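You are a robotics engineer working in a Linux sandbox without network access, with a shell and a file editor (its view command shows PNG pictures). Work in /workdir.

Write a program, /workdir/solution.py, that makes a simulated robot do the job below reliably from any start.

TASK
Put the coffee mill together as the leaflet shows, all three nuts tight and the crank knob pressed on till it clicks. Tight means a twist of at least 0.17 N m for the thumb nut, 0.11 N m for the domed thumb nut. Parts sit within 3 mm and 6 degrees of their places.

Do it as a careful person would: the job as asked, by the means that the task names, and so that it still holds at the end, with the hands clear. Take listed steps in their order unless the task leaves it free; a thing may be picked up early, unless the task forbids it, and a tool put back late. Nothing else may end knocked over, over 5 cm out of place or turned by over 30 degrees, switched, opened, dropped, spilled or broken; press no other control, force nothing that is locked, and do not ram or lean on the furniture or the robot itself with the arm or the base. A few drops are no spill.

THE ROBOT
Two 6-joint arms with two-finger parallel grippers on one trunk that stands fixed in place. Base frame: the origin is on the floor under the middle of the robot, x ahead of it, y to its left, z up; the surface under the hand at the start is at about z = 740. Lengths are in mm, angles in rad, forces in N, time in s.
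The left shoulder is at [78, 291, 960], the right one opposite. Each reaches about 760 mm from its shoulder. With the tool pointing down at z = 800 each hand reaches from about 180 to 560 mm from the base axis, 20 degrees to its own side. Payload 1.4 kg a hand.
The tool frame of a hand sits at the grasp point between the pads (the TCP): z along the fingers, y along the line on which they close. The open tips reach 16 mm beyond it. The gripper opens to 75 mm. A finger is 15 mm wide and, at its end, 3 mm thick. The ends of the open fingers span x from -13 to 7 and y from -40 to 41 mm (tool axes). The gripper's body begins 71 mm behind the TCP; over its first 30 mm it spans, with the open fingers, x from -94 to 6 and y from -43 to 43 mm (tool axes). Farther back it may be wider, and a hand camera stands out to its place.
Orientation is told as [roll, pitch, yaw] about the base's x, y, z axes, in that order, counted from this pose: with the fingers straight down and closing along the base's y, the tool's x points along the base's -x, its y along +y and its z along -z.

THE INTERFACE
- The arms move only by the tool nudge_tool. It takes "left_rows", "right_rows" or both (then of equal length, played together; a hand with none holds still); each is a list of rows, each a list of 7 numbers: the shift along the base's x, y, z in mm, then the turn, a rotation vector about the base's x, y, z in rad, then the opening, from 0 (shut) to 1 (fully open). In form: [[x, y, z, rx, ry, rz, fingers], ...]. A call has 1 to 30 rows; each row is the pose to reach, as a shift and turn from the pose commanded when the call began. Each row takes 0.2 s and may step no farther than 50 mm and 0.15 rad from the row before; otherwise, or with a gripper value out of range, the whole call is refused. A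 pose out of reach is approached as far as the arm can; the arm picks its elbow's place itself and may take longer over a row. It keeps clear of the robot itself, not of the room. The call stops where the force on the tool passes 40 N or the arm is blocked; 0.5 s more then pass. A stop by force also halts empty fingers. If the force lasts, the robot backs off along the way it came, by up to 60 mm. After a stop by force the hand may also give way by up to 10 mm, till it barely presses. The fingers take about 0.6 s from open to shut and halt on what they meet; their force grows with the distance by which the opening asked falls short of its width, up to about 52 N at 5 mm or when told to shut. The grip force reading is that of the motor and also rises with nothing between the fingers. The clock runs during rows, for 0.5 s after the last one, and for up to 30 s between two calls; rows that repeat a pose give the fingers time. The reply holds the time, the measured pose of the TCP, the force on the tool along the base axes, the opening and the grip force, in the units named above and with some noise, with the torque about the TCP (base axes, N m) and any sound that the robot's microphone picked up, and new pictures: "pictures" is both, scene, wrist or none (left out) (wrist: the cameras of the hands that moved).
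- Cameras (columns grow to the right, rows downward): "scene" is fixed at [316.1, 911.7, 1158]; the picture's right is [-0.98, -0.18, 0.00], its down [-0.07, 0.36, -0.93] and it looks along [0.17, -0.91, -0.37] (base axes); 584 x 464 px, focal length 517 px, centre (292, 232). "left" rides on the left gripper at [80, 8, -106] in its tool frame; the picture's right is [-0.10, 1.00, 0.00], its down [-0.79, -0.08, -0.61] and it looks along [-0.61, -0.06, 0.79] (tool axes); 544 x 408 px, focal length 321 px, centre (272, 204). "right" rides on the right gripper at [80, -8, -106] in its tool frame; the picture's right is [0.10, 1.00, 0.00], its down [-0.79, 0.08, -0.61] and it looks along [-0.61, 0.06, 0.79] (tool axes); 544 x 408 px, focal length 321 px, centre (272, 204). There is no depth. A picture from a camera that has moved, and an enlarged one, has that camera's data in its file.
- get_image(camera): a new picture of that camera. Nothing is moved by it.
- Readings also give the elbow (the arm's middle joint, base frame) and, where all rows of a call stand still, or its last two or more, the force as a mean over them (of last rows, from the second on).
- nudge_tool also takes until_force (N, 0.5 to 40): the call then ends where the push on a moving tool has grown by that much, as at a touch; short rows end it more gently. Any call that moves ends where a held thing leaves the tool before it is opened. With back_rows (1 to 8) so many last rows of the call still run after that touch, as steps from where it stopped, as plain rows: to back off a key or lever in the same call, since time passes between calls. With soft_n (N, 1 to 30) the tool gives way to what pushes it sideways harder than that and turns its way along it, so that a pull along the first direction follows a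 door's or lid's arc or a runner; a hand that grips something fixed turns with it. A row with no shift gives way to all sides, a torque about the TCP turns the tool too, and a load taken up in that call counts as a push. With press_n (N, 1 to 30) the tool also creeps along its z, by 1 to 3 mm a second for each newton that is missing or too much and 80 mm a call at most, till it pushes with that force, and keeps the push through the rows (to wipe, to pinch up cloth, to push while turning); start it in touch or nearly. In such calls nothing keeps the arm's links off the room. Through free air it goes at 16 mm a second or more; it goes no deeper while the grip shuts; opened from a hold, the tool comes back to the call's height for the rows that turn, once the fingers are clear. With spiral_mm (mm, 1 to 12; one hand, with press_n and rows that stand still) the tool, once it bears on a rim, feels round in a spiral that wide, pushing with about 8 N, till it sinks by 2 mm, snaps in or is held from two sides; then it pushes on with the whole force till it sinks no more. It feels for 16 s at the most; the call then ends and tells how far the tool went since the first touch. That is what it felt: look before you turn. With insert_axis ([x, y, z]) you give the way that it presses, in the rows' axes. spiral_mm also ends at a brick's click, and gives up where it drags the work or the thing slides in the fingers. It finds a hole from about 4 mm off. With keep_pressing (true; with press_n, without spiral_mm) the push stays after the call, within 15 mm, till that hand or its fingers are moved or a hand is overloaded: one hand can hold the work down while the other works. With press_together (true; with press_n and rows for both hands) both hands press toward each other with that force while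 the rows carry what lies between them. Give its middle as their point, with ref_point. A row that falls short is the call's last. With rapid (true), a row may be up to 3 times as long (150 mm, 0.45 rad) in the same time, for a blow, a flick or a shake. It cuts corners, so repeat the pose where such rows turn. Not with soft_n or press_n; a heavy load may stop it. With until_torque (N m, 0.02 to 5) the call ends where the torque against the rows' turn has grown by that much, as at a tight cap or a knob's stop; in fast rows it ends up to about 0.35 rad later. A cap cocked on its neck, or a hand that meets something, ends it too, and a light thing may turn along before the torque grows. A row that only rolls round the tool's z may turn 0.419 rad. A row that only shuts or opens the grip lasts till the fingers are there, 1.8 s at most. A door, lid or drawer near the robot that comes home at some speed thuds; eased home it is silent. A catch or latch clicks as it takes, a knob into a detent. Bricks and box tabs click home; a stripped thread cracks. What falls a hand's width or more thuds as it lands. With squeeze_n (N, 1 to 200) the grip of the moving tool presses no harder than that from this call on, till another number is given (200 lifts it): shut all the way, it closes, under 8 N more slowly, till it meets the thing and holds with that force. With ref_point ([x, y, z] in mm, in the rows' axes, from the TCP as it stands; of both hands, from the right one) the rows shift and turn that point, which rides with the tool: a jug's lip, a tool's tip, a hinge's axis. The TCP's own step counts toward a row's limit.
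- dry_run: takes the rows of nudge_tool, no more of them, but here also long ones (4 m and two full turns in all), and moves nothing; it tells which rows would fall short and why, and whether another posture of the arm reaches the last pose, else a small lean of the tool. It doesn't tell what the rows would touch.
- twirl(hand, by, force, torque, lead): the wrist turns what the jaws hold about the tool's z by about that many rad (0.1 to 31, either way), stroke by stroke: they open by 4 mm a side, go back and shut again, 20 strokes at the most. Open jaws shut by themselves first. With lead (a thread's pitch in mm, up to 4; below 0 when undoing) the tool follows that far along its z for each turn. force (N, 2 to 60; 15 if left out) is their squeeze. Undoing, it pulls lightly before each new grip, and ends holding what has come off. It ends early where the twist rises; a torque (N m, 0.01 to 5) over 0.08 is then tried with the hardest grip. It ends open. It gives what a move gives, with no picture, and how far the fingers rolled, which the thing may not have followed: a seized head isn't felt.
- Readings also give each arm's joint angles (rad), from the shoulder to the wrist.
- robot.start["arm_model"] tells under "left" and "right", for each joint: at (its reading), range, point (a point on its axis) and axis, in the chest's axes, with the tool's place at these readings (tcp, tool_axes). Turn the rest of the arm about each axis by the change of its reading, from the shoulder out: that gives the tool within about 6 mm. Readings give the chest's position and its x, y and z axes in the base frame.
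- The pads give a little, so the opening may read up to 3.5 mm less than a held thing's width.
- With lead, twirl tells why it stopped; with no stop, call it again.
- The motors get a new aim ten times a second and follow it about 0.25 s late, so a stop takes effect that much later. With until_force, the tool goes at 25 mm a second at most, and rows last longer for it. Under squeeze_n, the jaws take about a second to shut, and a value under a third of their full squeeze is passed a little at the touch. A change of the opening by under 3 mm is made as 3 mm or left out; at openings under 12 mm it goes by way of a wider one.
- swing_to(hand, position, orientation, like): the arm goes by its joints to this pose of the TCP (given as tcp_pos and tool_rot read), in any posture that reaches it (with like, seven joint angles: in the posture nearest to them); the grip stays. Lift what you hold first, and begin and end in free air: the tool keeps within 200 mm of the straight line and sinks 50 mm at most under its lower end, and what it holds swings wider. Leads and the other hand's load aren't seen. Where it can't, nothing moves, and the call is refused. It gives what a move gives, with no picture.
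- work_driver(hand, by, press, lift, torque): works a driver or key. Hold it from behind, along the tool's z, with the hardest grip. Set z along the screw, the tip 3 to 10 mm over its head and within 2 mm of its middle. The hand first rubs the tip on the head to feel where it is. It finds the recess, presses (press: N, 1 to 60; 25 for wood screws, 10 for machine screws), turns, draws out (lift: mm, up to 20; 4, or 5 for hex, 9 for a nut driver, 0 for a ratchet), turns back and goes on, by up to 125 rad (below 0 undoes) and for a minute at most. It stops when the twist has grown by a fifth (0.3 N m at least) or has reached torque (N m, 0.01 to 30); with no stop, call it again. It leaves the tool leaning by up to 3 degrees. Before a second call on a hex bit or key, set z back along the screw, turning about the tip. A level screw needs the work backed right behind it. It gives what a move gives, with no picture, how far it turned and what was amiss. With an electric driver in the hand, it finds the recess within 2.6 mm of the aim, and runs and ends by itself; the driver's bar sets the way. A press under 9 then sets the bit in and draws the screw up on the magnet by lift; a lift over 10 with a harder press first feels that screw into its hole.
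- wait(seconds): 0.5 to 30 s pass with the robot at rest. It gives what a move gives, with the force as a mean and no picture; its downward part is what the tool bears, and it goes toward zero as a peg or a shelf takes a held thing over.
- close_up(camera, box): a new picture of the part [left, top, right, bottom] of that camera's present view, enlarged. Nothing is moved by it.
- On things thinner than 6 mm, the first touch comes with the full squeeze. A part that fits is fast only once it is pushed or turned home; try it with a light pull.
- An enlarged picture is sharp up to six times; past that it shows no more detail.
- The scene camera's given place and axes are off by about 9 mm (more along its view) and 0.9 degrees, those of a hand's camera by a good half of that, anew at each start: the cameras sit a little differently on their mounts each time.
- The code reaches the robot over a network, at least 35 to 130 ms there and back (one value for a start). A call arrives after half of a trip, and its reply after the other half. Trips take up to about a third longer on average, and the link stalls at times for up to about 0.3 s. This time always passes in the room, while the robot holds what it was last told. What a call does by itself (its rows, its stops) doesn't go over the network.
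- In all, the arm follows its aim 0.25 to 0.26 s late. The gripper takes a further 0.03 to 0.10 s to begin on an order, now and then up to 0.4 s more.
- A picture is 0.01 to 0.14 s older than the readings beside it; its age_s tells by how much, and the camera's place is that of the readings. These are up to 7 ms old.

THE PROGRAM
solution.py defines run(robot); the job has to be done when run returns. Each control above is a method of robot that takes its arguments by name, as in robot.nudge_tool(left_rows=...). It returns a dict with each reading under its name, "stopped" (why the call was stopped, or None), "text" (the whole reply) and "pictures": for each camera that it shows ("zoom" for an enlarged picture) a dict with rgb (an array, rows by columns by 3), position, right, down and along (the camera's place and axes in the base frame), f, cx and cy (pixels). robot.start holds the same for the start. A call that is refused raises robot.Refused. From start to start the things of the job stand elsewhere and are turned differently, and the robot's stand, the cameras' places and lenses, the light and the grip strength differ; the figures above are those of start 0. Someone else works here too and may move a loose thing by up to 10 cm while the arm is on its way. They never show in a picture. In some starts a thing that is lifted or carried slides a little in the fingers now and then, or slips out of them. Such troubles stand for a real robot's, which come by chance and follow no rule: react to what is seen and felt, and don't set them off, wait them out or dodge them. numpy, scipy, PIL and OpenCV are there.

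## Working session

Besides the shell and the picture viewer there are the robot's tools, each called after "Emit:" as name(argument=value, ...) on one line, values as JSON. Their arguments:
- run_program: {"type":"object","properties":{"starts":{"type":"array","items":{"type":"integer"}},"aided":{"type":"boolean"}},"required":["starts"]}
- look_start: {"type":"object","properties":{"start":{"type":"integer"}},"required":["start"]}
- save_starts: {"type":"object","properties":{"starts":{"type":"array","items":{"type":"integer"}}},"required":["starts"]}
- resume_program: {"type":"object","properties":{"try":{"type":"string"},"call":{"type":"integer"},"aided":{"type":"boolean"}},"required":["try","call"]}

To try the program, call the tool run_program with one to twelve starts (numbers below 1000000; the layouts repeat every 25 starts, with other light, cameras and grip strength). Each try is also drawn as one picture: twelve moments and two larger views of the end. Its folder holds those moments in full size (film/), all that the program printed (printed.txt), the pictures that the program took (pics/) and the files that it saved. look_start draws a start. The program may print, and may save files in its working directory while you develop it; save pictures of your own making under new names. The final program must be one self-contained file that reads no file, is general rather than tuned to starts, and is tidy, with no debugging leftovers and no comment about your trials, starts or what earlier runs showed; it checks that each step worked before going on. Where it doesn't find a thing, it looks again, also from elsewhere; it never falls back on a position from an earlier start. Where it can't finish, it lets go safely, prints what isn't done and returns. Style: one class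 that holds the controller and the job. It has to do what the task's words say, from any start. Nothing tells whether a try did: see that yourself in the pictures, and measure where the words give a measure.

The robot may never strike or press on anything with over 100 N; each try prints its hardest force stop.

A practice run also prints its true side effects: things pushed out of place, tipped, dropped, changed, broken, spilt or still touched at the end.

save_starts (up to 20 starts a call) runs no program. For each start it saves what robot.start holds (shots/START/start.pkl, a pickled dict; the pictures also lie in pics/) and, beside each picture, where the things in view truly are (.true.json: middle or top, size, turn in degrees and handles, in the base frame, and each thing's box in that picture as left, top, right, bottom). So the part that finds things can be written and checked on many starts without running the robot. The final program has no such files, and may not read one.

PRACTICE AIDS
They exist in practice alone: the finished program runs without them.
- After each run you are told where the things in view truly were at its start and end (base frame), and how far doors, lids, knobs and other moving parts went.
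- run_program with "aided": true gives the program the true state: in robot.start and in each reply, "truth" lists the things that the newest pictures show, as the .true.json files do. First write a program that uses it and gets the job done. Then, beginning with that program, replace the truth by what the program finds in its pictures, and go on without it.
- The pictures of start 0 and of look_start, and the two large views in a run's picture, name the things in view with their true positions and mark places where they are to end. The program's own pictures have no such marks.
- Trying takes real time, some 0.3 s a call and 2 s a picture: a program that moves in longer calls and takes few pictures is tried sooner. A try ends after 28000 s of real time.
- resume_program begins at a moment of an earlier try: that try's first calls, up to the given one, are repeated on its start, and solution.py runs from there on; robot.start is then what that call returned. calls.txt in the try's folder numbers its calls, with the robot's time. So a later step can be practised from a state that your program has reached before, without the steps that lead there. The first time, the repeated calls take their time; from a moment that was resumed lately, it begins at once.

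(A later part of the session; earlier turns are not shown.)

```bash
cd /workdir && cat src/g_carry.py
```

```text
    # ------------------------------------------------------------ choosing grasps and places

    def ease(self, arm, pose, opening, cloud):
        """How well a pose of the hand suits the arm, keeps off the cloud and sees the table; -inf if it will not do."""
        angles, room = self.solve(arm, pose)
        low, spot, eye = pose[2, 3] < 850, np.r_[pose[:2, 3], TABLE + 5], carry(pose, arm.mount[:3, 3])
        gap = self.clearance(arm, pose, opening, cloud) if room > 0.07 and not (low and behind_platform(spot, eye)) else -1
        if gap < 4:
            return -math.inf
        return min(gap, 12) + 20 * min(room, 0.3) - abs(angles[5]) - 6 * (low and crosses(spot, eye, cloud))

    def judge(self, thing, cloud):
        """A function that rates each arm with each grasp for a list of the thing's poses, on top of earlier ratings."""
        grasps, known = GRIPS[thing.kind].grasps, {}

        def worst(arm, grasp, poses):
            least = math.inf
            for pose in poses:
                hand = pose @ grasp.pose
                key = arm.side, (hand.round(2) + 0.0).tobytes()
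                if key not in known:
                    known[key] = self.ease(arm, hand, grasp.opening, cloud)
                least = min(least, known[key])
                if least == -math.inf:
                    break
            return least - grasp.handicap / 2

        def rate(poses, earlier=0.0):
            ratings = np.zeros((2, len(grasps))) + earlier
            for side, index in zip(*np.nonzero(ratings > -math.inf)):
                ratings[side, index] += worst(self.arms[side], grasps[index], poses)
            return ratings

        return rate

    def choose(self, scores):
        """The index of the best score, or None; after setbacks, good scores take turns."""
        scores = np.asarray(scores)
        scores = scores + self.dice.normal(size=scores.shape) * min(self.setbacks, 2)
        return np.unravel_index(scores.argmax(), scores.shape) if scores.max() > -math.inf else None

    def foreseen(self, name, site):
        """Points on all that will be about when a part is due, if the case stands at the site by then."""
        earlier = [self.things[other] for other in list(FITTINGS)[:list(FITTINGS).index(name)]]
        return np.concatenate([self.cloud(self.things[name], *earlier)]
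                              + [carry(site @ FITTINGS[other.name].seat, other.shape.skin) for other in earlier])

    def prospects(self, thing, site):
        """The ratings for taking a part when it is due, and those for then fitting it in each of its turns."""
        judge = self.judge(thing, self.foreseen(thing.name, site))
        taking = judge(lift_from(upright(thing.pose)))
        return taking, np.array([judge(way, taking) for way in ways_in(thing.name, site)])

    def giving(self, thing, site, cloud):
        """The ratings for fitting a part, by one of its good grasps, to a case at the site."""
        judge, good = self.judge(thing, cloud), np.where(GRIPS[thing.kind].good, 0, -math.inf)
        return np.max([judge(way, good) for way in ways_in(thing.name, site)], 0)

    def site_for(self, thing):
        """Where the case will stand when the part is due."""
        return self.sites.get('dock' if thing.name == 'drawer' else 'site', upright(self.things['case'].pose))

    def free_places(self, thing):
        """For each of the free spots out of the case's way, the handiest first, a thing's poses there."""
        shape, tree = thing.shape, cKDTree(self.cloud(thing)[:, :2])
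        turns = np.array([turn(2, yaw) @ shift(*-shape.middle[:2]) for yaw in FITTINGS['case'].turns])
        spots = level_grid(WHOLE_TABLE, TABLE, 12).reshape(-1, 3)
        inner = min((shape.high - shape.low)[:2]) / 2
        spots = spots[(self.on_bench(spots) > 0) & (tree.query(spots[:, :2])[0] > inner + 12)]
        rims = spots[:, None, None] + [carry(pose, shape.outline) for pose in turns]
        gaps = np.where((self.on_bench(rims) > -25) & (rims[..., 0] > 182) & (rims[..., 0] < self.back - 10),
                        tree.query(rims[..., :2])[0], 0)
        for name, zone in (('dock', DOCK_ZONE[:1] if thing.name == 'drawer' else DOCK_ZONE), ('site', SITE_ZONE)):
            if name in self.sites and not (name == 'site' and thing.name == 'drawer'):
                gaps[in_zone(zone, self.sites[name], rims, 4)] = 0
        gaps = gaps.min(2)
        reach = np.linalg.norm((spots - self.arms[0].foot[:3, 3])[:, :2], axis=1)
        costs = (np.maximum(reach - 400, 0) + 0.3 * np.linalg.norm(spots - thing.pose[:3, 3], axis=1)
                 - 4 * np.minimum(gaps.max(1), 45))
        kept = []
        for index in np.argsort(costs):
            if gaps[index].max() > 14 and all(length(spots[index] - spot) > 30 for spot in kept):
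                kept.append(spots[index])
                yield shift(*spots[index]) @ turns[gaps[index] > 14]

    def on_bench(self, points):
        """How far inside the stretch of table that the parts were found on the points lie."""
        return -(points[..., :2] @ self.bench[:, :2].T + self.bench[:, 2]).max(-1)

    def easiest(self, arm, ways, opening, cloud):
        """The index of the best of several ways, each a list of hand poses; early ones are preferred."""
        index = self.choose([min(self.ease(arm, pose, opening, cloud) for pose in way) - 0.25 * rank
                             for rank, way in enumerate(ways)])
        return index and index[0]

    # ------------------------------------------------------------ carrying

    def holding(self, arm, pose):
        """The hand's pose that puts the held thing at this one."""
        return pose @ inverse(arm.grasp)

    def withdraw(self, arm):
        """Leave a tight place by the way that was noted on going in."""
        if arm.retreat is not None:
            retreat, arm.retreat = arm.retreat, None
            self.go(arm, retreat, 8)

    def grips(self, arm, width):
        return max(1.5, width - 6) < arm.opening < width + 4

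    def vantage(self, arm, thing, hover, opening):
        """The hand's pose over a thing, turned about it as far as is needed for the camera to see it."""
        middle, cloud = standing(*thing.pose[:3, 3]), self.cloud()
        for angle, height in itertools.product((0, 30, -30, 60, -60, 90, -90, 135, -135, 180), (0, 50)):
            pose = raised(middle @ turn(2, angle * DEG) @ inverse(middle) @ hover, height)
            if ((angle == height == 0 or self.ease(arm, pose, opening, cloud) > -math.inf)
                    and len(self.showing(arm, thing, pose, opening)[1].pixels) > 35):
                return pose
        return hover

    def pick(self, arm, thing, grasp):
        hover = raised(upright(thing.pose) @ grasp.pose, 45)
        vantage = self.vantage(arm, thing, hover, grasp.opening)
        self.park(self.other(arm))
        self.travel(arm, vantage, grasp.opening)
        self.review(arm)
        self.locate(arm, thing)
        if thing.kind in ('hopper', 'crank') and thing.host is None:
            self.check_turn(arm, thing)
        pose = upright(thing.pose)
        goal = raised(pose @ grasp.pose, 0 if thing.host else max(0.0, 0.5 - GRIPS[thing.kind].tip))
        if not np.allclose(vantage, hover):
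            self.travel(arm, raised(goal, 45))
        arm.retreat = raised(goal, 45)
        self.go(arm, raised(goal, 20), 8)
        self.arrive(arm, goal)
        self.grip(arm, 0, squeeze_n=200)
        if not self.grips(arm, grasp.width):
            self.grip(arm, grasp.opening)
            raise Setback(f'the fingers missed the {thing.name}')
        arm.held, arm.grip, arm.origin = thing, grasp, (pose, thing.host)
        arm.grasp = inverse(self.hand(arm)) @ pose
        arm.retreat = shift(max(0.0, 180 - carry(pose, thing.shape.outline)[:, 0].min())) @ arm.retreat
        self.bear(arm, sum(WEIGHTS.get(member.kind, 0.1) for member in self.family(thing)))
        self.withdraw(arm)
        self.sight_held(arm)

    def let_go(self, arm, pose, host=None, lift=45):
        """Open the fingers on a thing that now stands at this pose, and lift the hand off it."""
        self.bear(arm, 0.0)
        thing, arm.held, arm.retreat = arm.held, None, raised(self.hand(arm), lift)
        self.put(thing, pose, host)
        self.grip(arm, arm.grip.opening)
        self.withdraw(arm)

    def set_down(self, arm, pose, host=None):
        thing = arm.held
        self.travel(arm, self.holding(arm, raised(pose, 40)))
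        with contextlib.suppress(Setback):
            self.sight_held(arm)
        arm.retreat = self.hand(arm)
        if thing.kind != 'spindle':
            self.go(arm, self.holding(arm, raised(pose, 8)), 8)
            self.go(arm, self.holding(arm, raised(pose, -4 if thing.kind == 'case' else -2)), 3, touching=True)
        elif not self.lower(arm, pose, 0.0):
            raise Setback('the spindle does not go back into its block')
        self.let_go(arm, pose, host)
        if len(self.showing(arm, thing, self.hand(arm), arm.opening)[1].pixels) > 35:
            self.locate(arm, thing)

    def plan_relay(self, thing):
        """The arm, the grasp and a free spot from which a part can then be fitted with a steep hand; or None."""
        rule, site = GRIPS[thing.kind], self.site_for(thing)
        cloud = self.foreseen(thing.name, site)
        now, later = self.judge(thing, self.cloud(thing)), self.judge(thing, cloud)
        taking, onward = now(lift_from(upright(thing.pose))), self.giving(thing, site, cloud)
        options = []
        for tried, poses in enumerate(self.free_places(thing)):
            if len(options) == 4 or options and tried > 10:
                break
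            if any(scores.max() > -math.inf and length((poses[0] - arm.foot)[:2, 3]) < 620
                   for arm, scores in zip(self.arms, taking)):
                seconds = [later(lift_from(pose), onward).max() for pose in poses]
                scores = np.array([now(lift_from(pose), taking + second) for pose, second in zip(poses, seconds)])
                index = self.choose(scores)
                if index:
                    options.append((scores[index] - 1.5 * len(options), poses[index[0]], *index[1:]))
        if options:
            _, pose, side, grasp = max(options, key=lambda option: option[0])
            return self.arms[side], rule.grasps[grasp], pose

    def relay(self, thing):
        plan = self.plan_relay(thing)
        if plan is None:
            raise Setback(f'there is no free spot for the {thing.name}')
        arm, grasp, pose = plan
        self.pick(arm, thing, grasp)
        self.set_down(arm, pose)

    def fetch(self, thing):
        """Pick a part up so that it can be fitted; returns the arm and the part's turn on its seat."""
        rule = GRIPS[thing.kind]
        for relayed in (False, True):
            scores = self.prospects(thing, upright(self.things['case'].pose))[1] - awkwardness(thing.name)
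            if relayed or thing.host or self.setbacks % 2 or scores[..., rule.good].max() > -math.inf:
                index = self.choose(scores)
                if index:
                    self.pick(self.arms[index[1]], thing, rule.grasps[index[2]])
                    return self.arms[index[1]], FITTINGS[thing.name].turns[index[0]]
            if relayed or thing.host:
                raise Setback(f'neither hand can take the {thing.name} to its seat')
            self.relay(thing)

    # ------------------------------------------------------------ standing the case where both hands can work

    def in_the_way(self, pose, zone):
        return [thing for thing in self.loose() if thing.name != 'case'
                and in_zone(zone, pose, carry(thing.pose, thing.shape.outline)).any()]

    def movable(self):
        """The names of the loose parts that a hand can take as things are."""
        return {thing.name for thing in self.loose() if thing.kind in GRIPS
                and self.judge(thing, self.cloud(thing))(lift_from(upright(thing.pose))).max() > -math.inf}

    def rank_places(self, places, zone, movable, cleared=()):
        """Of the (cost, pose) places, those that the case could get, by their cost with the clearing added."""
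        ranked = []
        for cost, pose in places:
            if pose is self.things['case'].pose or (self.on_bench(pose[:3, 3]) > 25
                                                    and carry(pose, SHAPES['case'].outline)[:, 0].max() < self.back):
                things = self.in_the_way(pose, zone)
                if zone is DOCK_ZONE:
                    things = [thing for thing in things
                              if thing.name != 'drawer' or thing in self.in_the_way(pose, zone[:1])]
                if all(thing.name in movable for thing in things):
                    cost += sum(0.7 + (thing.shape.reach / 45) ** 2 for thing in things if thing.name not in cleared)
                    ranked.append((cost + 0.3 * self.setbacks * self.dice.random(), pose))
        return [upright(pose) for _, pose in sorted(ranked, key=lambda place: place[0])]

    def case_move(self, start, goal, zone):
        """The ratings for carrying the case between two poses, once the zone at the goal is cleared."""
        case = self.things['case']
        if self.same_place(start, goal):
            return np.zeros(1)
        judge = self.judge(case, self.cloud(case, *self.in_the_way(goal, zone)))
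        return judge([raised(start, 60), raised(start, 5), raised(goal, 60), raised(goal, 5)])

    def same_place(self, a, b):
        return length((a - b)[:2, 3]) < 6 and abs(wrapped(yaw_of(a) - yaw_of(b))) < 3 * DEG

    def site_flaws(self, site, movable, enough):
        """How many steps could not be done with the case at the site; the count stops once it is enough."""
        case, seat = self.things['case'], FITTINGS['drawer'].seat
        cloud = np.r_[self.cloud(*self.parts()), carry(site, case.shape.skin)]
        end = crank_end(site @ FITTINGS['crank'].seat @ turn(1, 6 * DEG))
        flaws = 2 * sum(self.easiest(self.arms[1], [[end @ pose, end @ pose @ shift(z=-50)] for pose in poses],
                                     opening, cloud) is None for poses, opening in ((CRANK_CAGES, 50), (KNOB_PINCHES, 70)))
        flaws += 0.5 * (self.push_for(site @ seat, np.eye(4), cloud) is None)
        flaws += self.giving(self.things['crank'], site, cloud).max() == -math.inf
        if flaws < enough and self.things['drawer'].host:
            flaws += 9 * (self.case_move(upright(case.pose), site, SITE_ZONE).max() == -math.inf)
        for thing in self.parts():
            if flaws < enough and thing.name not in movable | {'case', 'drawer'} and not thing.lost:
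                taking, giving = self.prospects(thing, site)
                flaws += (giving if thing.host else taking).max() == -math.inf
        return flaws

    def choose_site(self, movable):
        """A pose for the case at which the left hand reaches the spindle's top and the right hand the crank."""
        case = self.things['case']

        def strain(pose):
            left, right = (length((pose - arm.foot)[:2, 3]) for arm in self.arms)
            return max((left - 335) / 42, (right - 520) / 60, abs(wrapped(yaw_of(pose) + 110 * DEG)) / 0.55, 0)

        poses = [standing(x, y, TABLE, yaw * DEG) for x in range(320, 441, 12) for y in range(50, 221, 12)
                 for yaw in range(-134, -85, 8)]
        places = [(strain(pose) ** 2 + (pose is not case.pose), pose) for pose in poses + [case.pose]
                  if strain(pose) < 1]
        tried, best, least = [], None, 9
        for site in self.rank_places(places, SITE_ZONE, movable):
            if least and len(tried) < 25 and all(
                    length(twist_between(site, other) * (1, 1, 1, 0, 0, 120)) > 25 for other in tried):
                tried.append(site)
                flaws = self.site_flaws(site, movable, least)
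                if flaws < least:
                    best, least = site, flaws
        if best is None:
            raise Setback('there is no place for the case that both hands reach')
        return best

    def choose_dock(self, site, movable):
        """A pose for the case, on its way to the site, at which the drawer can be put in."""
        case, drawer = self.things['case'], self.things['drawer']
        places = [(0, case.pose), (0.2, site)] + [
            (1.2 + length((x, y)) / 200, standing(*near[:2, 3] + (x, y), TABLE, yaw * DEG))
            for near in (case.pose, site) for x in range(-60, 61, 20) for y in range(-60, 61, 20)
            for yaw in range(0, 360, 15)]
        cleared = {thing.name for thing in self.in_the_way(site, SITE_ZONE)} - {'drawer'}
        for dock in self.rank_places(places, DOCK_ZONE, movable, cleared):
            cloud = np.r_[self.cloud(case, drawer, *self.in_the_way(dock, DOCK_ZONE)), carry(dock, case.shape.skin)]
            if (self.giving(drawer, dock, cloud).max() > -math.inf
                    and self.push_for(dock @ FITTINGS['drawer'].seat, DRAWER_END, cloud)
                    and self.case_move(upright(case.pose), dock, DOCK_ZONE).max() > -math.inf
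                    and self.case_move(dock, site, SITE_ZONE).max() > -math.inf and self.drawer_reaches(dock, site)):
                return dock
        raise Setback('there is no place for the case with room for the drawer')

    def drawer_reaches(self, dock, site):
        """Whether the drawer can be brought to a case at the dock, if need be by way of a free spot."""
        case, drawer = self.things['case'], self.things['drawer']
        self.sites = {'site': site, 'dock': dock}
        if drawer in self.in_the_way(dock, DOCK_ZONE[:1]):
            return self.plan_relay(drawer) is not None
        now, case.pose = case.pose, dock
        reaches = (self.prospects(drawer, dock)[1][..., GRIPS['drawer'].good].max() > -math.inf
                   or self.plan_relay(drawer) is not None)
        case.pose = now
        return reaches

    def stand_case(self, goal, zone, things):
        """Put the given things out of the way, and the case at the goal."""
        case = self.things['case']
        for thing in things:
            self.relay(thing)
        if not self.same_place(case.pose, goal):
            index = self.choose(self.case_move(upright(case.pose), goal, zone))
            if index is None:
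                raise Setback('neither hand can carry the case')
            self.pick(self.arms[index[0]], case, GRIPS['case'].grasps[index[1]])
            self.set_down(self.arms[index[0]], goal)

    def dock_case(self):
        movable = self.movable()
        site = self.choose_site(movable)
        dock = self.choose_dock(site, movable)
        under = self.in_the_way(dock, DOCK_ZONE[:1])
        self.stand_case(dock, DOCK_ZONE, [thing for thing in self.in_the_way(dock, DOCK_ZONE)
                                          if thing.name != 'drawer' or thing in under])

    def settle_case(self):
        """Stand the case at its site, having moved the parts that would be under it or hard to get at."""
        movable = self.movable()
        site = self.choose_site(movable)
        self.sites = {'site': site}
        near = self.in_the_way(site, SITE_ZONE)
        self.stand_case(site, SITE_ZONE, [
            thing for thing in self.loose() if thing in near or thing.name in movable - {'case'}
            and self.judge(thing, self.foreseen(thing.name, site))(lift_from(upright(thing.pose))).max() == -math.inf])
        self.sites = {}
```

```bash
cd /workdir && cat src/h_fit.py src/i_job.py
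```

```text
    # ------------------------------------------------------------ the drawer

    def put_drawer_in(self):
        """Rest a corner on the sill, lead it in and against the jamb, straighten the drawer, and push it on loosely."""
        case, drawer, seat = self.things['case'], self.things['drawer'], FITTINGS['drawer'].seat
        self.dock_case()
        arm, _ = self.fetch(drawer)

        def at(depth, aside=0.0, yaw=0.0, height=-1.5):
            return self.holding(arm, case.pose @ seat @ drawer_at(depth, aside, yaw, height))

        self.travel(arm, at(0, height=45))
        for side in (1, -1, 1):
            self.sight_held(arm)
            self.locate(arm, case)
            arm.retreat = at(-4, height=8)
            self.go(arm, at(7.5, -3 * side, 7 * side, 9), 6)
            for depth, aside, yaw, height in ((7.5, -3, 7, -1.5), (14.5, -3, 7, -1.5), (14.5, 3, 7, -1.5),
                                              (15.5, 2.5, 0, -1.5), (42, 0, 0, 0)):
                self.go(arm, at(depth, aside * side, yaw * side, height), 2, touching=True)
            self.locate(arm, case, 30)
            arm.retreat = at(-4, height=8)
            depth = self.offset(arm, case.pose @ seat @ DRAWER_START)[1]
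            if depth > 27:
                self.bear(arm, 0.0)
                self.go(arm, at(depth, height=-4), 4, opening=arm.grip.width + 8, touching=True, rest=3)
                self.go(arm, at(depth + 25, height=1), 3, touching=True)
                self.go(arm, at((DRAWER_END - DRAWER_START)[1, 3] + 8, height=2), 3, touching=True)
                self.go(arm, at((DRAWER_END - DRAWER_START)[1, 3], height=2), 3, touching=True)
                self.let_go(arm, case.pose @ seat @ DRAWER_END, case)
                self.sight_drawer(arm)
                return
            self.withdraw(arm)
        raise Setback('the drawer does not go into the case')

    def sight_drawer(self, arm):
        """See where the case is, and how far the drawer stands out of it."""
        case, drawer, seat = self.things['case'], self.things['drawer'], FITTINGS['drawer'].seat
        pose = self.sight(arm, case, 30)
        if pose is not None:
            self.put(case, pose)
        pose = self.sight_among(arm, drawer, [case.pose @ seat @ drawn_out(gap) for gap in range(0, 81, 4)],
                                (1, 3, 1, 0.02, 0.005, 0.015))
        if pose is not None:
            self.put(drawer, case.pose @ seat @ drawn_out(max(0.0, -(inverse(case.pose @ seat) @ pose)[1, 3])), case)
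        self.locate(arm, case, 30)
        return -(drawer.seat - seat)[1, 3]

    def push_for(self, home, start, cloud):
        """The arm and the pose of its fingers that best push the drawer from `start` to its home, or None."""
        ways = [[place @ shift(*DRAWER_KNOB) @ pose for place in (raised(home @ start @ shift(y=-12), 45),
                                                                  home @ start @ shift(y=-12), home)]
                for pose in DRAWER_PUSHES]
        for arm in self.arms:
            index = self.easiest(arm, ways, 0, cloud)
            if index is not None:
                return arm, DRAWER_PUSHES[index]

    def shut_drawer(self):
        """Push the drawer home by its knob, unless it shows shut."""
        case, drawer, seat = self.things['case'], self.things['drawer'], FITTINGS['drawer'].seat
        gap = -(drawer.seat - seat)[1, 3]
        push = self.push_for(upright(case.pose) @ seat, shift(y=-gap), self.cloud(drawer))
        if push is None:
            raise Setback('neither hand can push the drawer')
        arm, pose = push

        def at(gap):
            return shift(*carry(case.pose @ seat, carry(drawn_out(gap), DRAWER_KNOB))) @ turn(2, yaw_of(case.pose)) @ pose

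        self.park(self.other(arm))
        self.travel(arm, raised(at(gap + 12), 45), 0)
        for pushes in range(3):
            gap = self.sight_drawer(arm)
            if gap < (2.5 if pushes else 1.2):
                return
            self.travel(arm, raised(at(gap + 12), 40))
            arm.retreat = raised(at(gap + 12), 45)
            self.go(arm, at(gap + 12), 6)
            self.follow(arm, [raised(at(out), 1) for out in np.arange(gap + 10, -8, -2.5)], touching=True, rest=2)
            self.put(drawer, case.pose @ seat, case)
            self.go(arm, at(12), 4)
            arm.retreat = raised(at(12), 45)
            self.withdraw(arm)
        raise Setback('the drawer does not shut')

    # ------------------------------------------------------------ setting a part on its seat

    def sight_mill(self, arm, thing):
        """The pose of the case or of a fitted part, as close looks from the case upward show it."""
        if thing.host is None:
            self.locate(arm, thing)
            return thing.pose
        base = self.sight_mill(arm, thing.host)
        if thing.kind == 'crank':
            pose = self.sight_crank(arm, base)
            if pose is None:
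                raise Setback('the crank does not show')
            return pose
        pose = self.sight(arm, thing, 5)
        if pose is None:
            return thing.pose
        if not self.things['crank'].host:
            self.put(thing, thing.host.pose @ standing(*thing.seat[:3, 3], yaw_of(inverse(thing.host.pose) @ pose)), thing.host)
        return pose

    def sight_crank(self, arm, spindle):
        """The crank's pose, or None: see how it has swung, with the spindle, and how it droops."""
        crank = self.things['crank']
        hub, droop = spindle @ shift(*crank.seat[:3, 3]), turn(1, (4.5 if self.things['dome'].done else 9) * DEG)
        for sweep in (np.arange(-18, 19, 3), np.arange(21, 340, 3)):
            pose = self.sight_among(arm, crank, [hub @ turn(2, yaw_of(crank.seat) + angle * DEG) @ droop for angle in sweep],
                                    (1.5, 1.5, 1.5, 0.03, 0.02, 0.04))
            if pose is not None:
                self.put(crank.host, crank.host.pose @ turn(2, yaw_of(pose) - yaw_of(crank.pose)), crank.host.host)
                self.put(crank, crank.host.pose @ standing(*crank.seat[:3, 3], yaw_of(crank.seat))
                         @ turn(1, np.clip(-pose[2, 0], 0, 0.18)), crank.host)
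                return pose

    def look_down(self, thing, views):
        """Bring the empty left hand over the mill, to the best of the poses in the thing's frame."""
        left, right = self.arms
        index = self.easiest(left, [[upright(thing.pose) @ view] for view in views], 70, self.cloud())
        self.park(right)
        self.travel(left, upright(thing.pose) @ views[index or 0], 70)

    def offset(self, arm, pose):
        """Where the held thing is, in the frame of a pose."""
        return (inverse(pose) @ self.hand(arm) @ arm.grasp)[:3, 3]

    def slide_on(self, arm, mouth, way, tilt):
        """Set the held part tilted on its peg, slide it till the hole catches, and stand it up; tells if it sank."""
        def at(height, along, share=1.0):
            lean = Rotation.from_rotvec(np.cross(way, (0, 0, tilt * share))).as_matrix()
            return self.holding(arm, mouth @ placed(way * along + (0, 0, height), lean))

        self.go(arm, at(10, -5), 6)
        self.go(arm, at(3, -3), 3)
        for above, height in ((3, -2), (-2, -4), (-4, -6)):
            self.follow(arm, [at((above + height) / 2, -3), at(height, -3)], touching=True)
            top = self.offset(arm, mouth)[2]
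            if top > height + 1.2:
                break
        for near, far in ((-3, 5), (5, 10), (10, 15)):
            self.follow(arm, [at(height, along) for along in np.linspace(near, far, 6)[1:]], touching=True)
            place = self.offset(arm, mouth)
            if place @ way > 0.5 or place[2] < top - 1.5:
                break
        caught = place @ way + 3
        self.follow(arm, [at(height - 2 * share, far + (caught - far) * share, 1 - share)
                          for share in np.linspace(0, 1, 8)[1:]], touching=True)
        self.follow(arm, [at(height - 2 - 2 * share, caught - 4 * share, 0) for share in (1 / 3, 2 / 3, 1)],
                    touching=True)
        return self.offset(arm, mouth)[2] < np.clip(top, -1.5, 1) - 2.5

    def enter(self, arm, mouth, trial):
        """Start the held part on its host, if need be by sliding it on; tells whether that may have worked."""
        tilt = FITTINGS[arm.held.name].tilt or (10 * DEG if trial and arm.held.kind != 'spindle' else 0)
        way = np.r_[STUDS[0][1], -STUDS[0][0], 0] if arm.held.kind == 'hopper' else inverse(arm.grasp)[:3, 1] * (1, 1, 0)
        mouth = mouth @ shift(*np.cross(way, (0, 0, (0, 0, 1.5, -1.5, 3, -3)[trial])) / length(way))
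        cloud = self.cloud(arm.held)
        for sign in ((1, -1), (-1, 1))[trial % 2] if tilt else ():
            way = sign * way / length(way)
            leaning = mouth @ placed((0, 0, 0), Rotation.from_rotvec(np.cross(way, (0, 0, tilt))).as_matrix())
            if all(self.clearance(arm, self.holding(arm, raised(leaning, height)), arm.opening, cloud) > 2
                   for height in (0, 10)):
                return self.slide_on(arm, mouth, way, tilt)
            way = sign * way
        self.go(arm, self.holding(arm, mouth @ shift(z=4)), 4)
        return True

    def lower(self, arm, goal, twist):
        """Lower the held part to the goal, circling and twisting it where it sticks; tells if it got there."""
        def height():
            return self.offset(arm, goal)[2]

        before = math.inf
        while 2 < height() < before - 2:
            before = height()
            aim = max(-2, before - 9)
            self.go(arm, self.holding(arm, goal @ shift(z=aim)), 3, touching=True)
            for radius in (2, 3.5):
                if height() > max(aim + 3.5, 2):
                    press = min(aim + 3, height() - 4)
                    self.follow(arm, [self.holding(arm, goal @ standing(
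                        radius * math.cos(angle), radius * math.sin(angle), press, twist * math.sin(0.62 * angle)))
                        for angle in np.arange(12) * 1.12] + [self.holding(arm, goal @ shift(z=press))], touching=True)
        place = self.offset(arm, goal)
        return place[2] < (9 if arm.held.kind == 'spindle' else 3.5) and length(place[:2]) < 4.5

    def unshifted(self, arm):
        """Whether a part that has been lowered over its peg still lies in the fingers as it did."""
        if arm.held.kind in ('ring', 'spindle', 'hopper'):
            return True
        pose = self.sight(arm, arm.held, 4, (2, 2, 2, 0.04, 0.04, 0.04))
        return pose is not None and length((pose - arm.held.pose)[:3, 3]) < 5

    def caught(self, arm):
        """Whether the held nut has started on its thread: then it does not follow a light pull."""
        start = self.hand(arm)
        self.go(arm, raised(start, 9), 3, touching=True, rest=2)
        if self.hand(arm)[2, 3] > start[2, 3] + 3.5:
            return False
        self.go(arm, start, 3, touching=True)
        return True

    def fit(self, thing):
        """Fetch a part, set it on its seat, and see that it is there."""
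        rule = FITTINGS[thing.name]
        host = self.things[rule.host]
        seat = inverse(FITTINGS[rule.host].seat) @ rule.seat
        if thing.kind == 'hopper':
            self.look_down(host, CASE_VIEWS)
            self.locate(self.arms[0], host)
        arm, spin = self.fetch(thing)
        self.travel(arm, self.holding(arm, host.pose @ seat @ standing(0, 0, rule.over + HOVER, spin)))
        way_out = self.hand(arm)
        if rule.over > rule.mouth:
            self.go(arm, raised(way_out, rule.mouth - rule.over), 10)
        for trial in range(6):
            arm.retreat = way_out
            self.sight_held(arm)
            goal = self.sight_mill(arm, host) @ seat @ turn(2, spin)
            arm.retreat = self.holding(arm, goal @ shift(z=rule.mouth + HOVER))
            twist = {'crank': 0.1 + 0.1 * trial, 'hopper': 0.015}.get(thing.kind, 0.0)
            if (self.enter(arm, goal @ shift(z=rule.mouth), trial) and self.lower(arm, goal @ shift(z=rule.rest), twist)
                    and (trial == 0 or self.unshifted(arm)) or rule.torque and self.caught(arm)):
                break
            self.withdraw(arm)
        else:
            arm.retreat = way_out
            raise Setback(f'the {thing.name} does not go on')
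        thing.turned, thing.fitted = 0.0, True
        settled = shift(z=rule.rest) if rule.torque else turn(1, 8 * DEG) if thing.kind == 'crank' else np.eye(4)
        self.let_go(arm, host.pose @ seat @ settled, host, max(45, rule.over + HOVER - rule.rest))
        self.confirm(arm, thing)

    def rise(self, arm, thing):
        """How far above its supposed place a part shows on the mill; None if it does not show."""
        base = self.sight_mill(arm, thing.host)
        place = base @ thing.seat
        pose = self.sight(arm, thing, 4)
        if pose is None or length((pose - place)[:3, 3]) > 4.5:
            pose = self.sight_among(arm, thing, [raised(place, z) for z in np.arange(-6, FITTINGS[thing.name].mouth + 4, 3)],
                                    (1.5, 1.5, 2, 0.05, 0.05, 0.05))
        if pose is None and thing.kind == 'crank':
            pose = self.sight_crank(arm, base)
        return None if pose is None else (pose - place)[2, 3]

    def confirm(self, arm, thing):
        """See that a part sits on the mill; one that has stuck on the way down will be fitted anew."""
        rise = self.rise(arm, thing)
        if rise is None or rise > 4.5:
            self.look_down(thing, PART_VIEWS)
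            rise = self.rise(self.arms[0], thing)
        if rise is None:
            self.lose(thing)
            raise Setback(f'the {thing.name} does not show on the mill')
        if rise > 4.5:
            thing.done, thing.fitted = False, thing.turned > 0
            self.put(thing, raised(thing.pose, 0 if thing.fitted else rise), thing.host)
            raise Setback(f'the {thing.name} sits too high')

    # ------------------------------------------------------------ the nuts

    def free_arc(self, arm, poses, opening, cloud):
        """The widest range of yaws through which the open hand can turn about the poses' axis."""
        pose = poses[0]
        swing = math.atan2(*(pose - arm.foot)[1::-1, 3]) - yaw_of(pose)
        yaws = swing + np.arange(-2.2, 2.2, 0.05)
        grasp = pinch(0, 0)
        free = [all(self.clearance(arm, pose @ turn(2, yaw) @ grasp, opening, cloud) > 3 and
                    self.solve(arm, pose @ turn(2, yaw) @ grasp)[1] > 0.1 for pose in poses) for yaw in yaws]
        runs = [[yaw for yaw, _ in run] for good, run in itertools.groupby(zip(yaws, free), lambda pair: pair[1]) if good]
        run = max(runs, key=len, default=[])
        if len(run) < 12:
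            raise Setback('the hand has no room to turn')
        return run[0], run[-1]

    def tighten(self, thing):
        """Screw a nut tight with the left hand; for the domed one, the right hand keeps the crank from turning."""
        (left, right), rule, grip = self.arms, FITTINGS[thing.name], GRIPS[thing.kind]
        opening, seat = grip.width + 12, inverse(FITTINGS[rule.host].seat) @ rule.seat
        if thing.kind == 'dome':
            self.take_crank(CRANK_CAGES, 50)
            self.grip(right, 31)
        else:
            self.park(right)
        axis = thing.host.pose @ seat
        low, high = self.free_arc(left, [standing(*carry(axis, (0, 0, grip.tip + z))) for z in (3, 35)], opening,
                                  np.r_[self.cloud(thing), self.partner_cloud(left)])
        self.travel(left, raised(self.on_nut(thing, axis, high), 28), opening)
        axis = self.sight_mill(left, thing.host) @ seat
        try:
            self.arrive(left, self.on_nut(thing, axis, high))
            self.run_down(left, thing, axis, low, high)
        finally:
            left.retreat = raised(self.hand(left), 28)
        self.put(thing, thing.host.pose @ seat, thing.host)
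        self.withdraw(left)
        if thing.kind == 'dome':
            self.grip(right, 50)
            self.withdraw(right)
        self.confirm(left, thing)

    def on_nut(self, thing, axis, yaw):
        """The hand's pose on a nut, which sinks as it is turned."""
        height = GRIPS[thing.kind].tip + FITTINGS[thing.name].rest * max(0, 1 - thing.turned / THREAD_TURNS)
        return standing(*carry(axis, (0, 0, height))) @ pinch(0, 0, yaw)

    def run_down(self, arm, thing, axis, low, high):
        """Run a nut down its thread by strokes between two yaws, and draw it tight with the hardest grip."""
        def arc(start, end, press=0.0):
            return [raised(self.on_nut(thing, axis, yaw), -press)
                    for yaw in np.linspace(start, end, 2 + int(abs(end - start) / 0.25))[1:]]

        width, opening, torque = GRIPS[thing.kind].width, arm.asked, FITTINGS[thing.name].torque
        seated, limit = False, max(thing.turned + 2, THREAD_TURNS + 1.5)
        while not thing.done:
            hard = seated or thing.turned > limit
            self.grip(arm, 0, squeeze_n=200 if hard else 30)
            if not self.grips(arm, width):
                raise Setback(f'the {thing.name} is not between the fingers')
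            yaw, end, enough = high, max(low, high - 0.7) if hard else low, torque if hard else 0.18
            while yaw > end and (yaw == high or arm.twist < enough):
                step = min(yaw - end, 0.04 if hard else max(0.6, (THREAD_TURNS - 0.8 - thing.turned) * 2 * math.pi))
                self.follow(arm, arc(yaw, yaw - step, 1.2), touching=True, rest=3 if hard else 2, rapid=True)
                yaw, thing.turned = yaw - step - 1e-9, thing.turned + step / (2 * math.pi)
            seated, thing.done = arm.twist > 0.18, hard and arm.twist >= enough
            self.grip(arm, opening)
            if hard and not seated and thing.turned > limit:
                raise Setback(f'the {thing.name} does not draw tight')
            self.follow(arm, arc(yaw, high), rapid=True)

    # ------------------------------------------------------------ the crank and its knob

    def take_crank(self, poses, opening, swing=0.0):
        """Bring the right hand's open fingers round the crank's end from the side, so that they can swing it."""
        arm, crank = self.arms[1], self.things['crank']
        ends = [crank_end(crank.pose @ turn(2, angle)) for angle in (0, swing)]
        index = self.easiest(arm, [[end @ pose @ shift(z=back) for end in ends for back in (0, -50)] for pose in poses],
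                             opening, np.r_[self.cloud(crank), self.partner_cloud(arm)])
        if index is None:
            raise Setback('the right hand cannot reach the crank')
        self.travel(arm, ends[0] @ poses[index] @ shift(z=-50), opening)
        goal = crank_end(self.sight_mill(arm, crank)) @ poses[index]
        arm.retreat = goal @ shift(z=-50)
        self.go(arm, goal @ shift(z=-30), 8)
        self.go(arm, goal, 5)

    def ease_crank(self, swing):
        """Swing the pinched crank, raise it and the spindle upright, and let it sink gently on to its bearing."""
        arm, crank = self.arms[1], self.things['crank']
        hub, hand = standing(*crank.pose[:3, 3]), self.hand(arm)
        shares = np.linspace(0, 1, 5 + int(abs(swing) / 0.04))[1:]
        swings = [hub @ turn(2, swing * share) @ inverse(hub) for share in shares]
        lift = upright(crank.pose)[:3, :3] @ (-4, 0, 9)
        self.follow(arm, [move @ shift(*lift * share) @ hand for move, share in zip(swings, shares)], touching=True)
        arm.retreat = raised(swings[-1] @ arm.retreat, 4)
        self.put(crank.host, swings[-1] @ crank.host.pose, crank.host.host)
        for opening in (45, 49, 53, 58, 70):
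            self.grip(arm, opening)
        self.withdraw(arm)

    def press_knob(self):
        """Squeeze the knob and the crank together till they click, and point the crank as the leaflet shows."""
        left, right = self.arms
        case, crank, knob = (self.things[name] for name in ('case', 'crank', 'knob'))
        for _ in range(4):
            self.look_down(crank, CRANK_VIEWS)
            self.sight_mill(left, crank)
            error = wrapped(yaw_of(case.pose) - yaw_of(crank.pose))
            crank.done = abs(error) < 3 * DEG
            if knob.done and crank.done:
                return
            swing = np.clip(error, -0.35, 0.35) * 0.7 ** self.setbacks
            self.park(left)
            self.take_crank(KNOB_PINCHES, 70, swing)
            for squeeze in (15, 25, 35, 200):
                knob.done |= 'snap' in (self.grip(right, 0, squeeze_n=squeeze).get('heard') or '')
                if knob.done:
                    break
            if right.opening < 30:
                raise Setback('the knob is not on the crank')
            self.ease_crank(swing)
        raise Setback('the crank does not stay pointed' if knob.done else 'the knob does not click')

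    # ------------------------------------------------------------ the job

    def recover(self):
        """Get both hands empty and into free air; what they hold goes back to where it was taken."""
        for arm in self.arms:
            if arm.held:
                self.grip(arm, 0, squeeze_n=200)
                if not self.grips(arm, arm.grip.width):
                    self.lose(arm.held)
                    arm.held, arm.weight = None, 0.0
            elif arm.retreat is not None and arm.asked < arm.opening + 1:
                self.grip(arm, arm.opening + 14)
            self.withdraw(arm)
            if arm.held:
                self.set_down(arm, *arm.origin)

    def attempt(self, thing, step):
        """Do a step of the job; after a setback, tidy up, find what has got lost, and try again."""
        for self.setbacks in range(12):
            self.shyness *= 0.6 if self.setbacks else 0
            try:
                self.recover()
                if self.disturbed or thing.lost:
                    self.search()
                return step(thing)
            except (Setback, ValueError) as setback:
                print(f'{thing.name}: {setback}')
        raise Setback(f'the {thing.name} could not be dealt with')

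    def finish_drawer(self, drawer):
        if drawer.host is None:
            self.put_drawer_in()
        self.shut_drawer()
        drawer.done = True

    def finish_case(self, case):
        before = case.pose
        self.settle_case()
        if self.setbacks or not self.same_place(before, case.pose):
            self.shut_drawer()
        case.done = True

    def finish_part(self, thing):
        rule = FITTINGS[thing.name]
        if thing.fitted:
            self.look_down(thing, PART_VIEWS)
            self.confirm(self.arms[0], thing)
        else:
            self.fit(thing)
        if rule.torque:
            self.tighten(thing)
        elif thing.kind == 'knob':
            self.press_knob()
        thing.done = True

    def build(self):
        try:
            self.survey()
            self.attempt(self.things['drawer'], self.finish_drawer)
            self.attempt(self.things['case'], self.finish_case)
            for thing in self.parts()[2:]:
                self.attempt(thing, self.finish_part)
        except Exception as trouble:
            print(f'Giving up: {trouble}.')
        self.tidy_up()
        left = [name for name in FITTINGS if name not in self.things or not self.things[name].done]
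        print('Not done: ' + ', '.join(left) + '.' if left else 'The coffee mill is put together.')

    def abandon(self, arm):
        """Lower what the hand holds straight down till it bears on something, and leave it there."""
        height = (self.hand(arm) @ arm.grasp)[2, 3] - TABLE
        with contextlib.suppress(Setback):
            self.go(arm, raised(self.hand(arm), -height), 5, touching=True, until_force=18)
        self.let_go(arm, self.hand(arm) @ arm.grasp)

    def tidy_up(self):
        """Leave both hands empty and clear of the work."""
        for self.setbacks in range(4):
            self.shyness = 0.0
            try:
                for arm in self.arms:
                    if arm.held and self.setbacks > 1:
                        self.abandon(arm)
                self.recover()
                for arm in self.arms:
                    self.park(arm)
                return
            except Setback as setback:
                print(f'tidying up: {setback}')


def run(robot):
    MillBuilder(robot).build()
```

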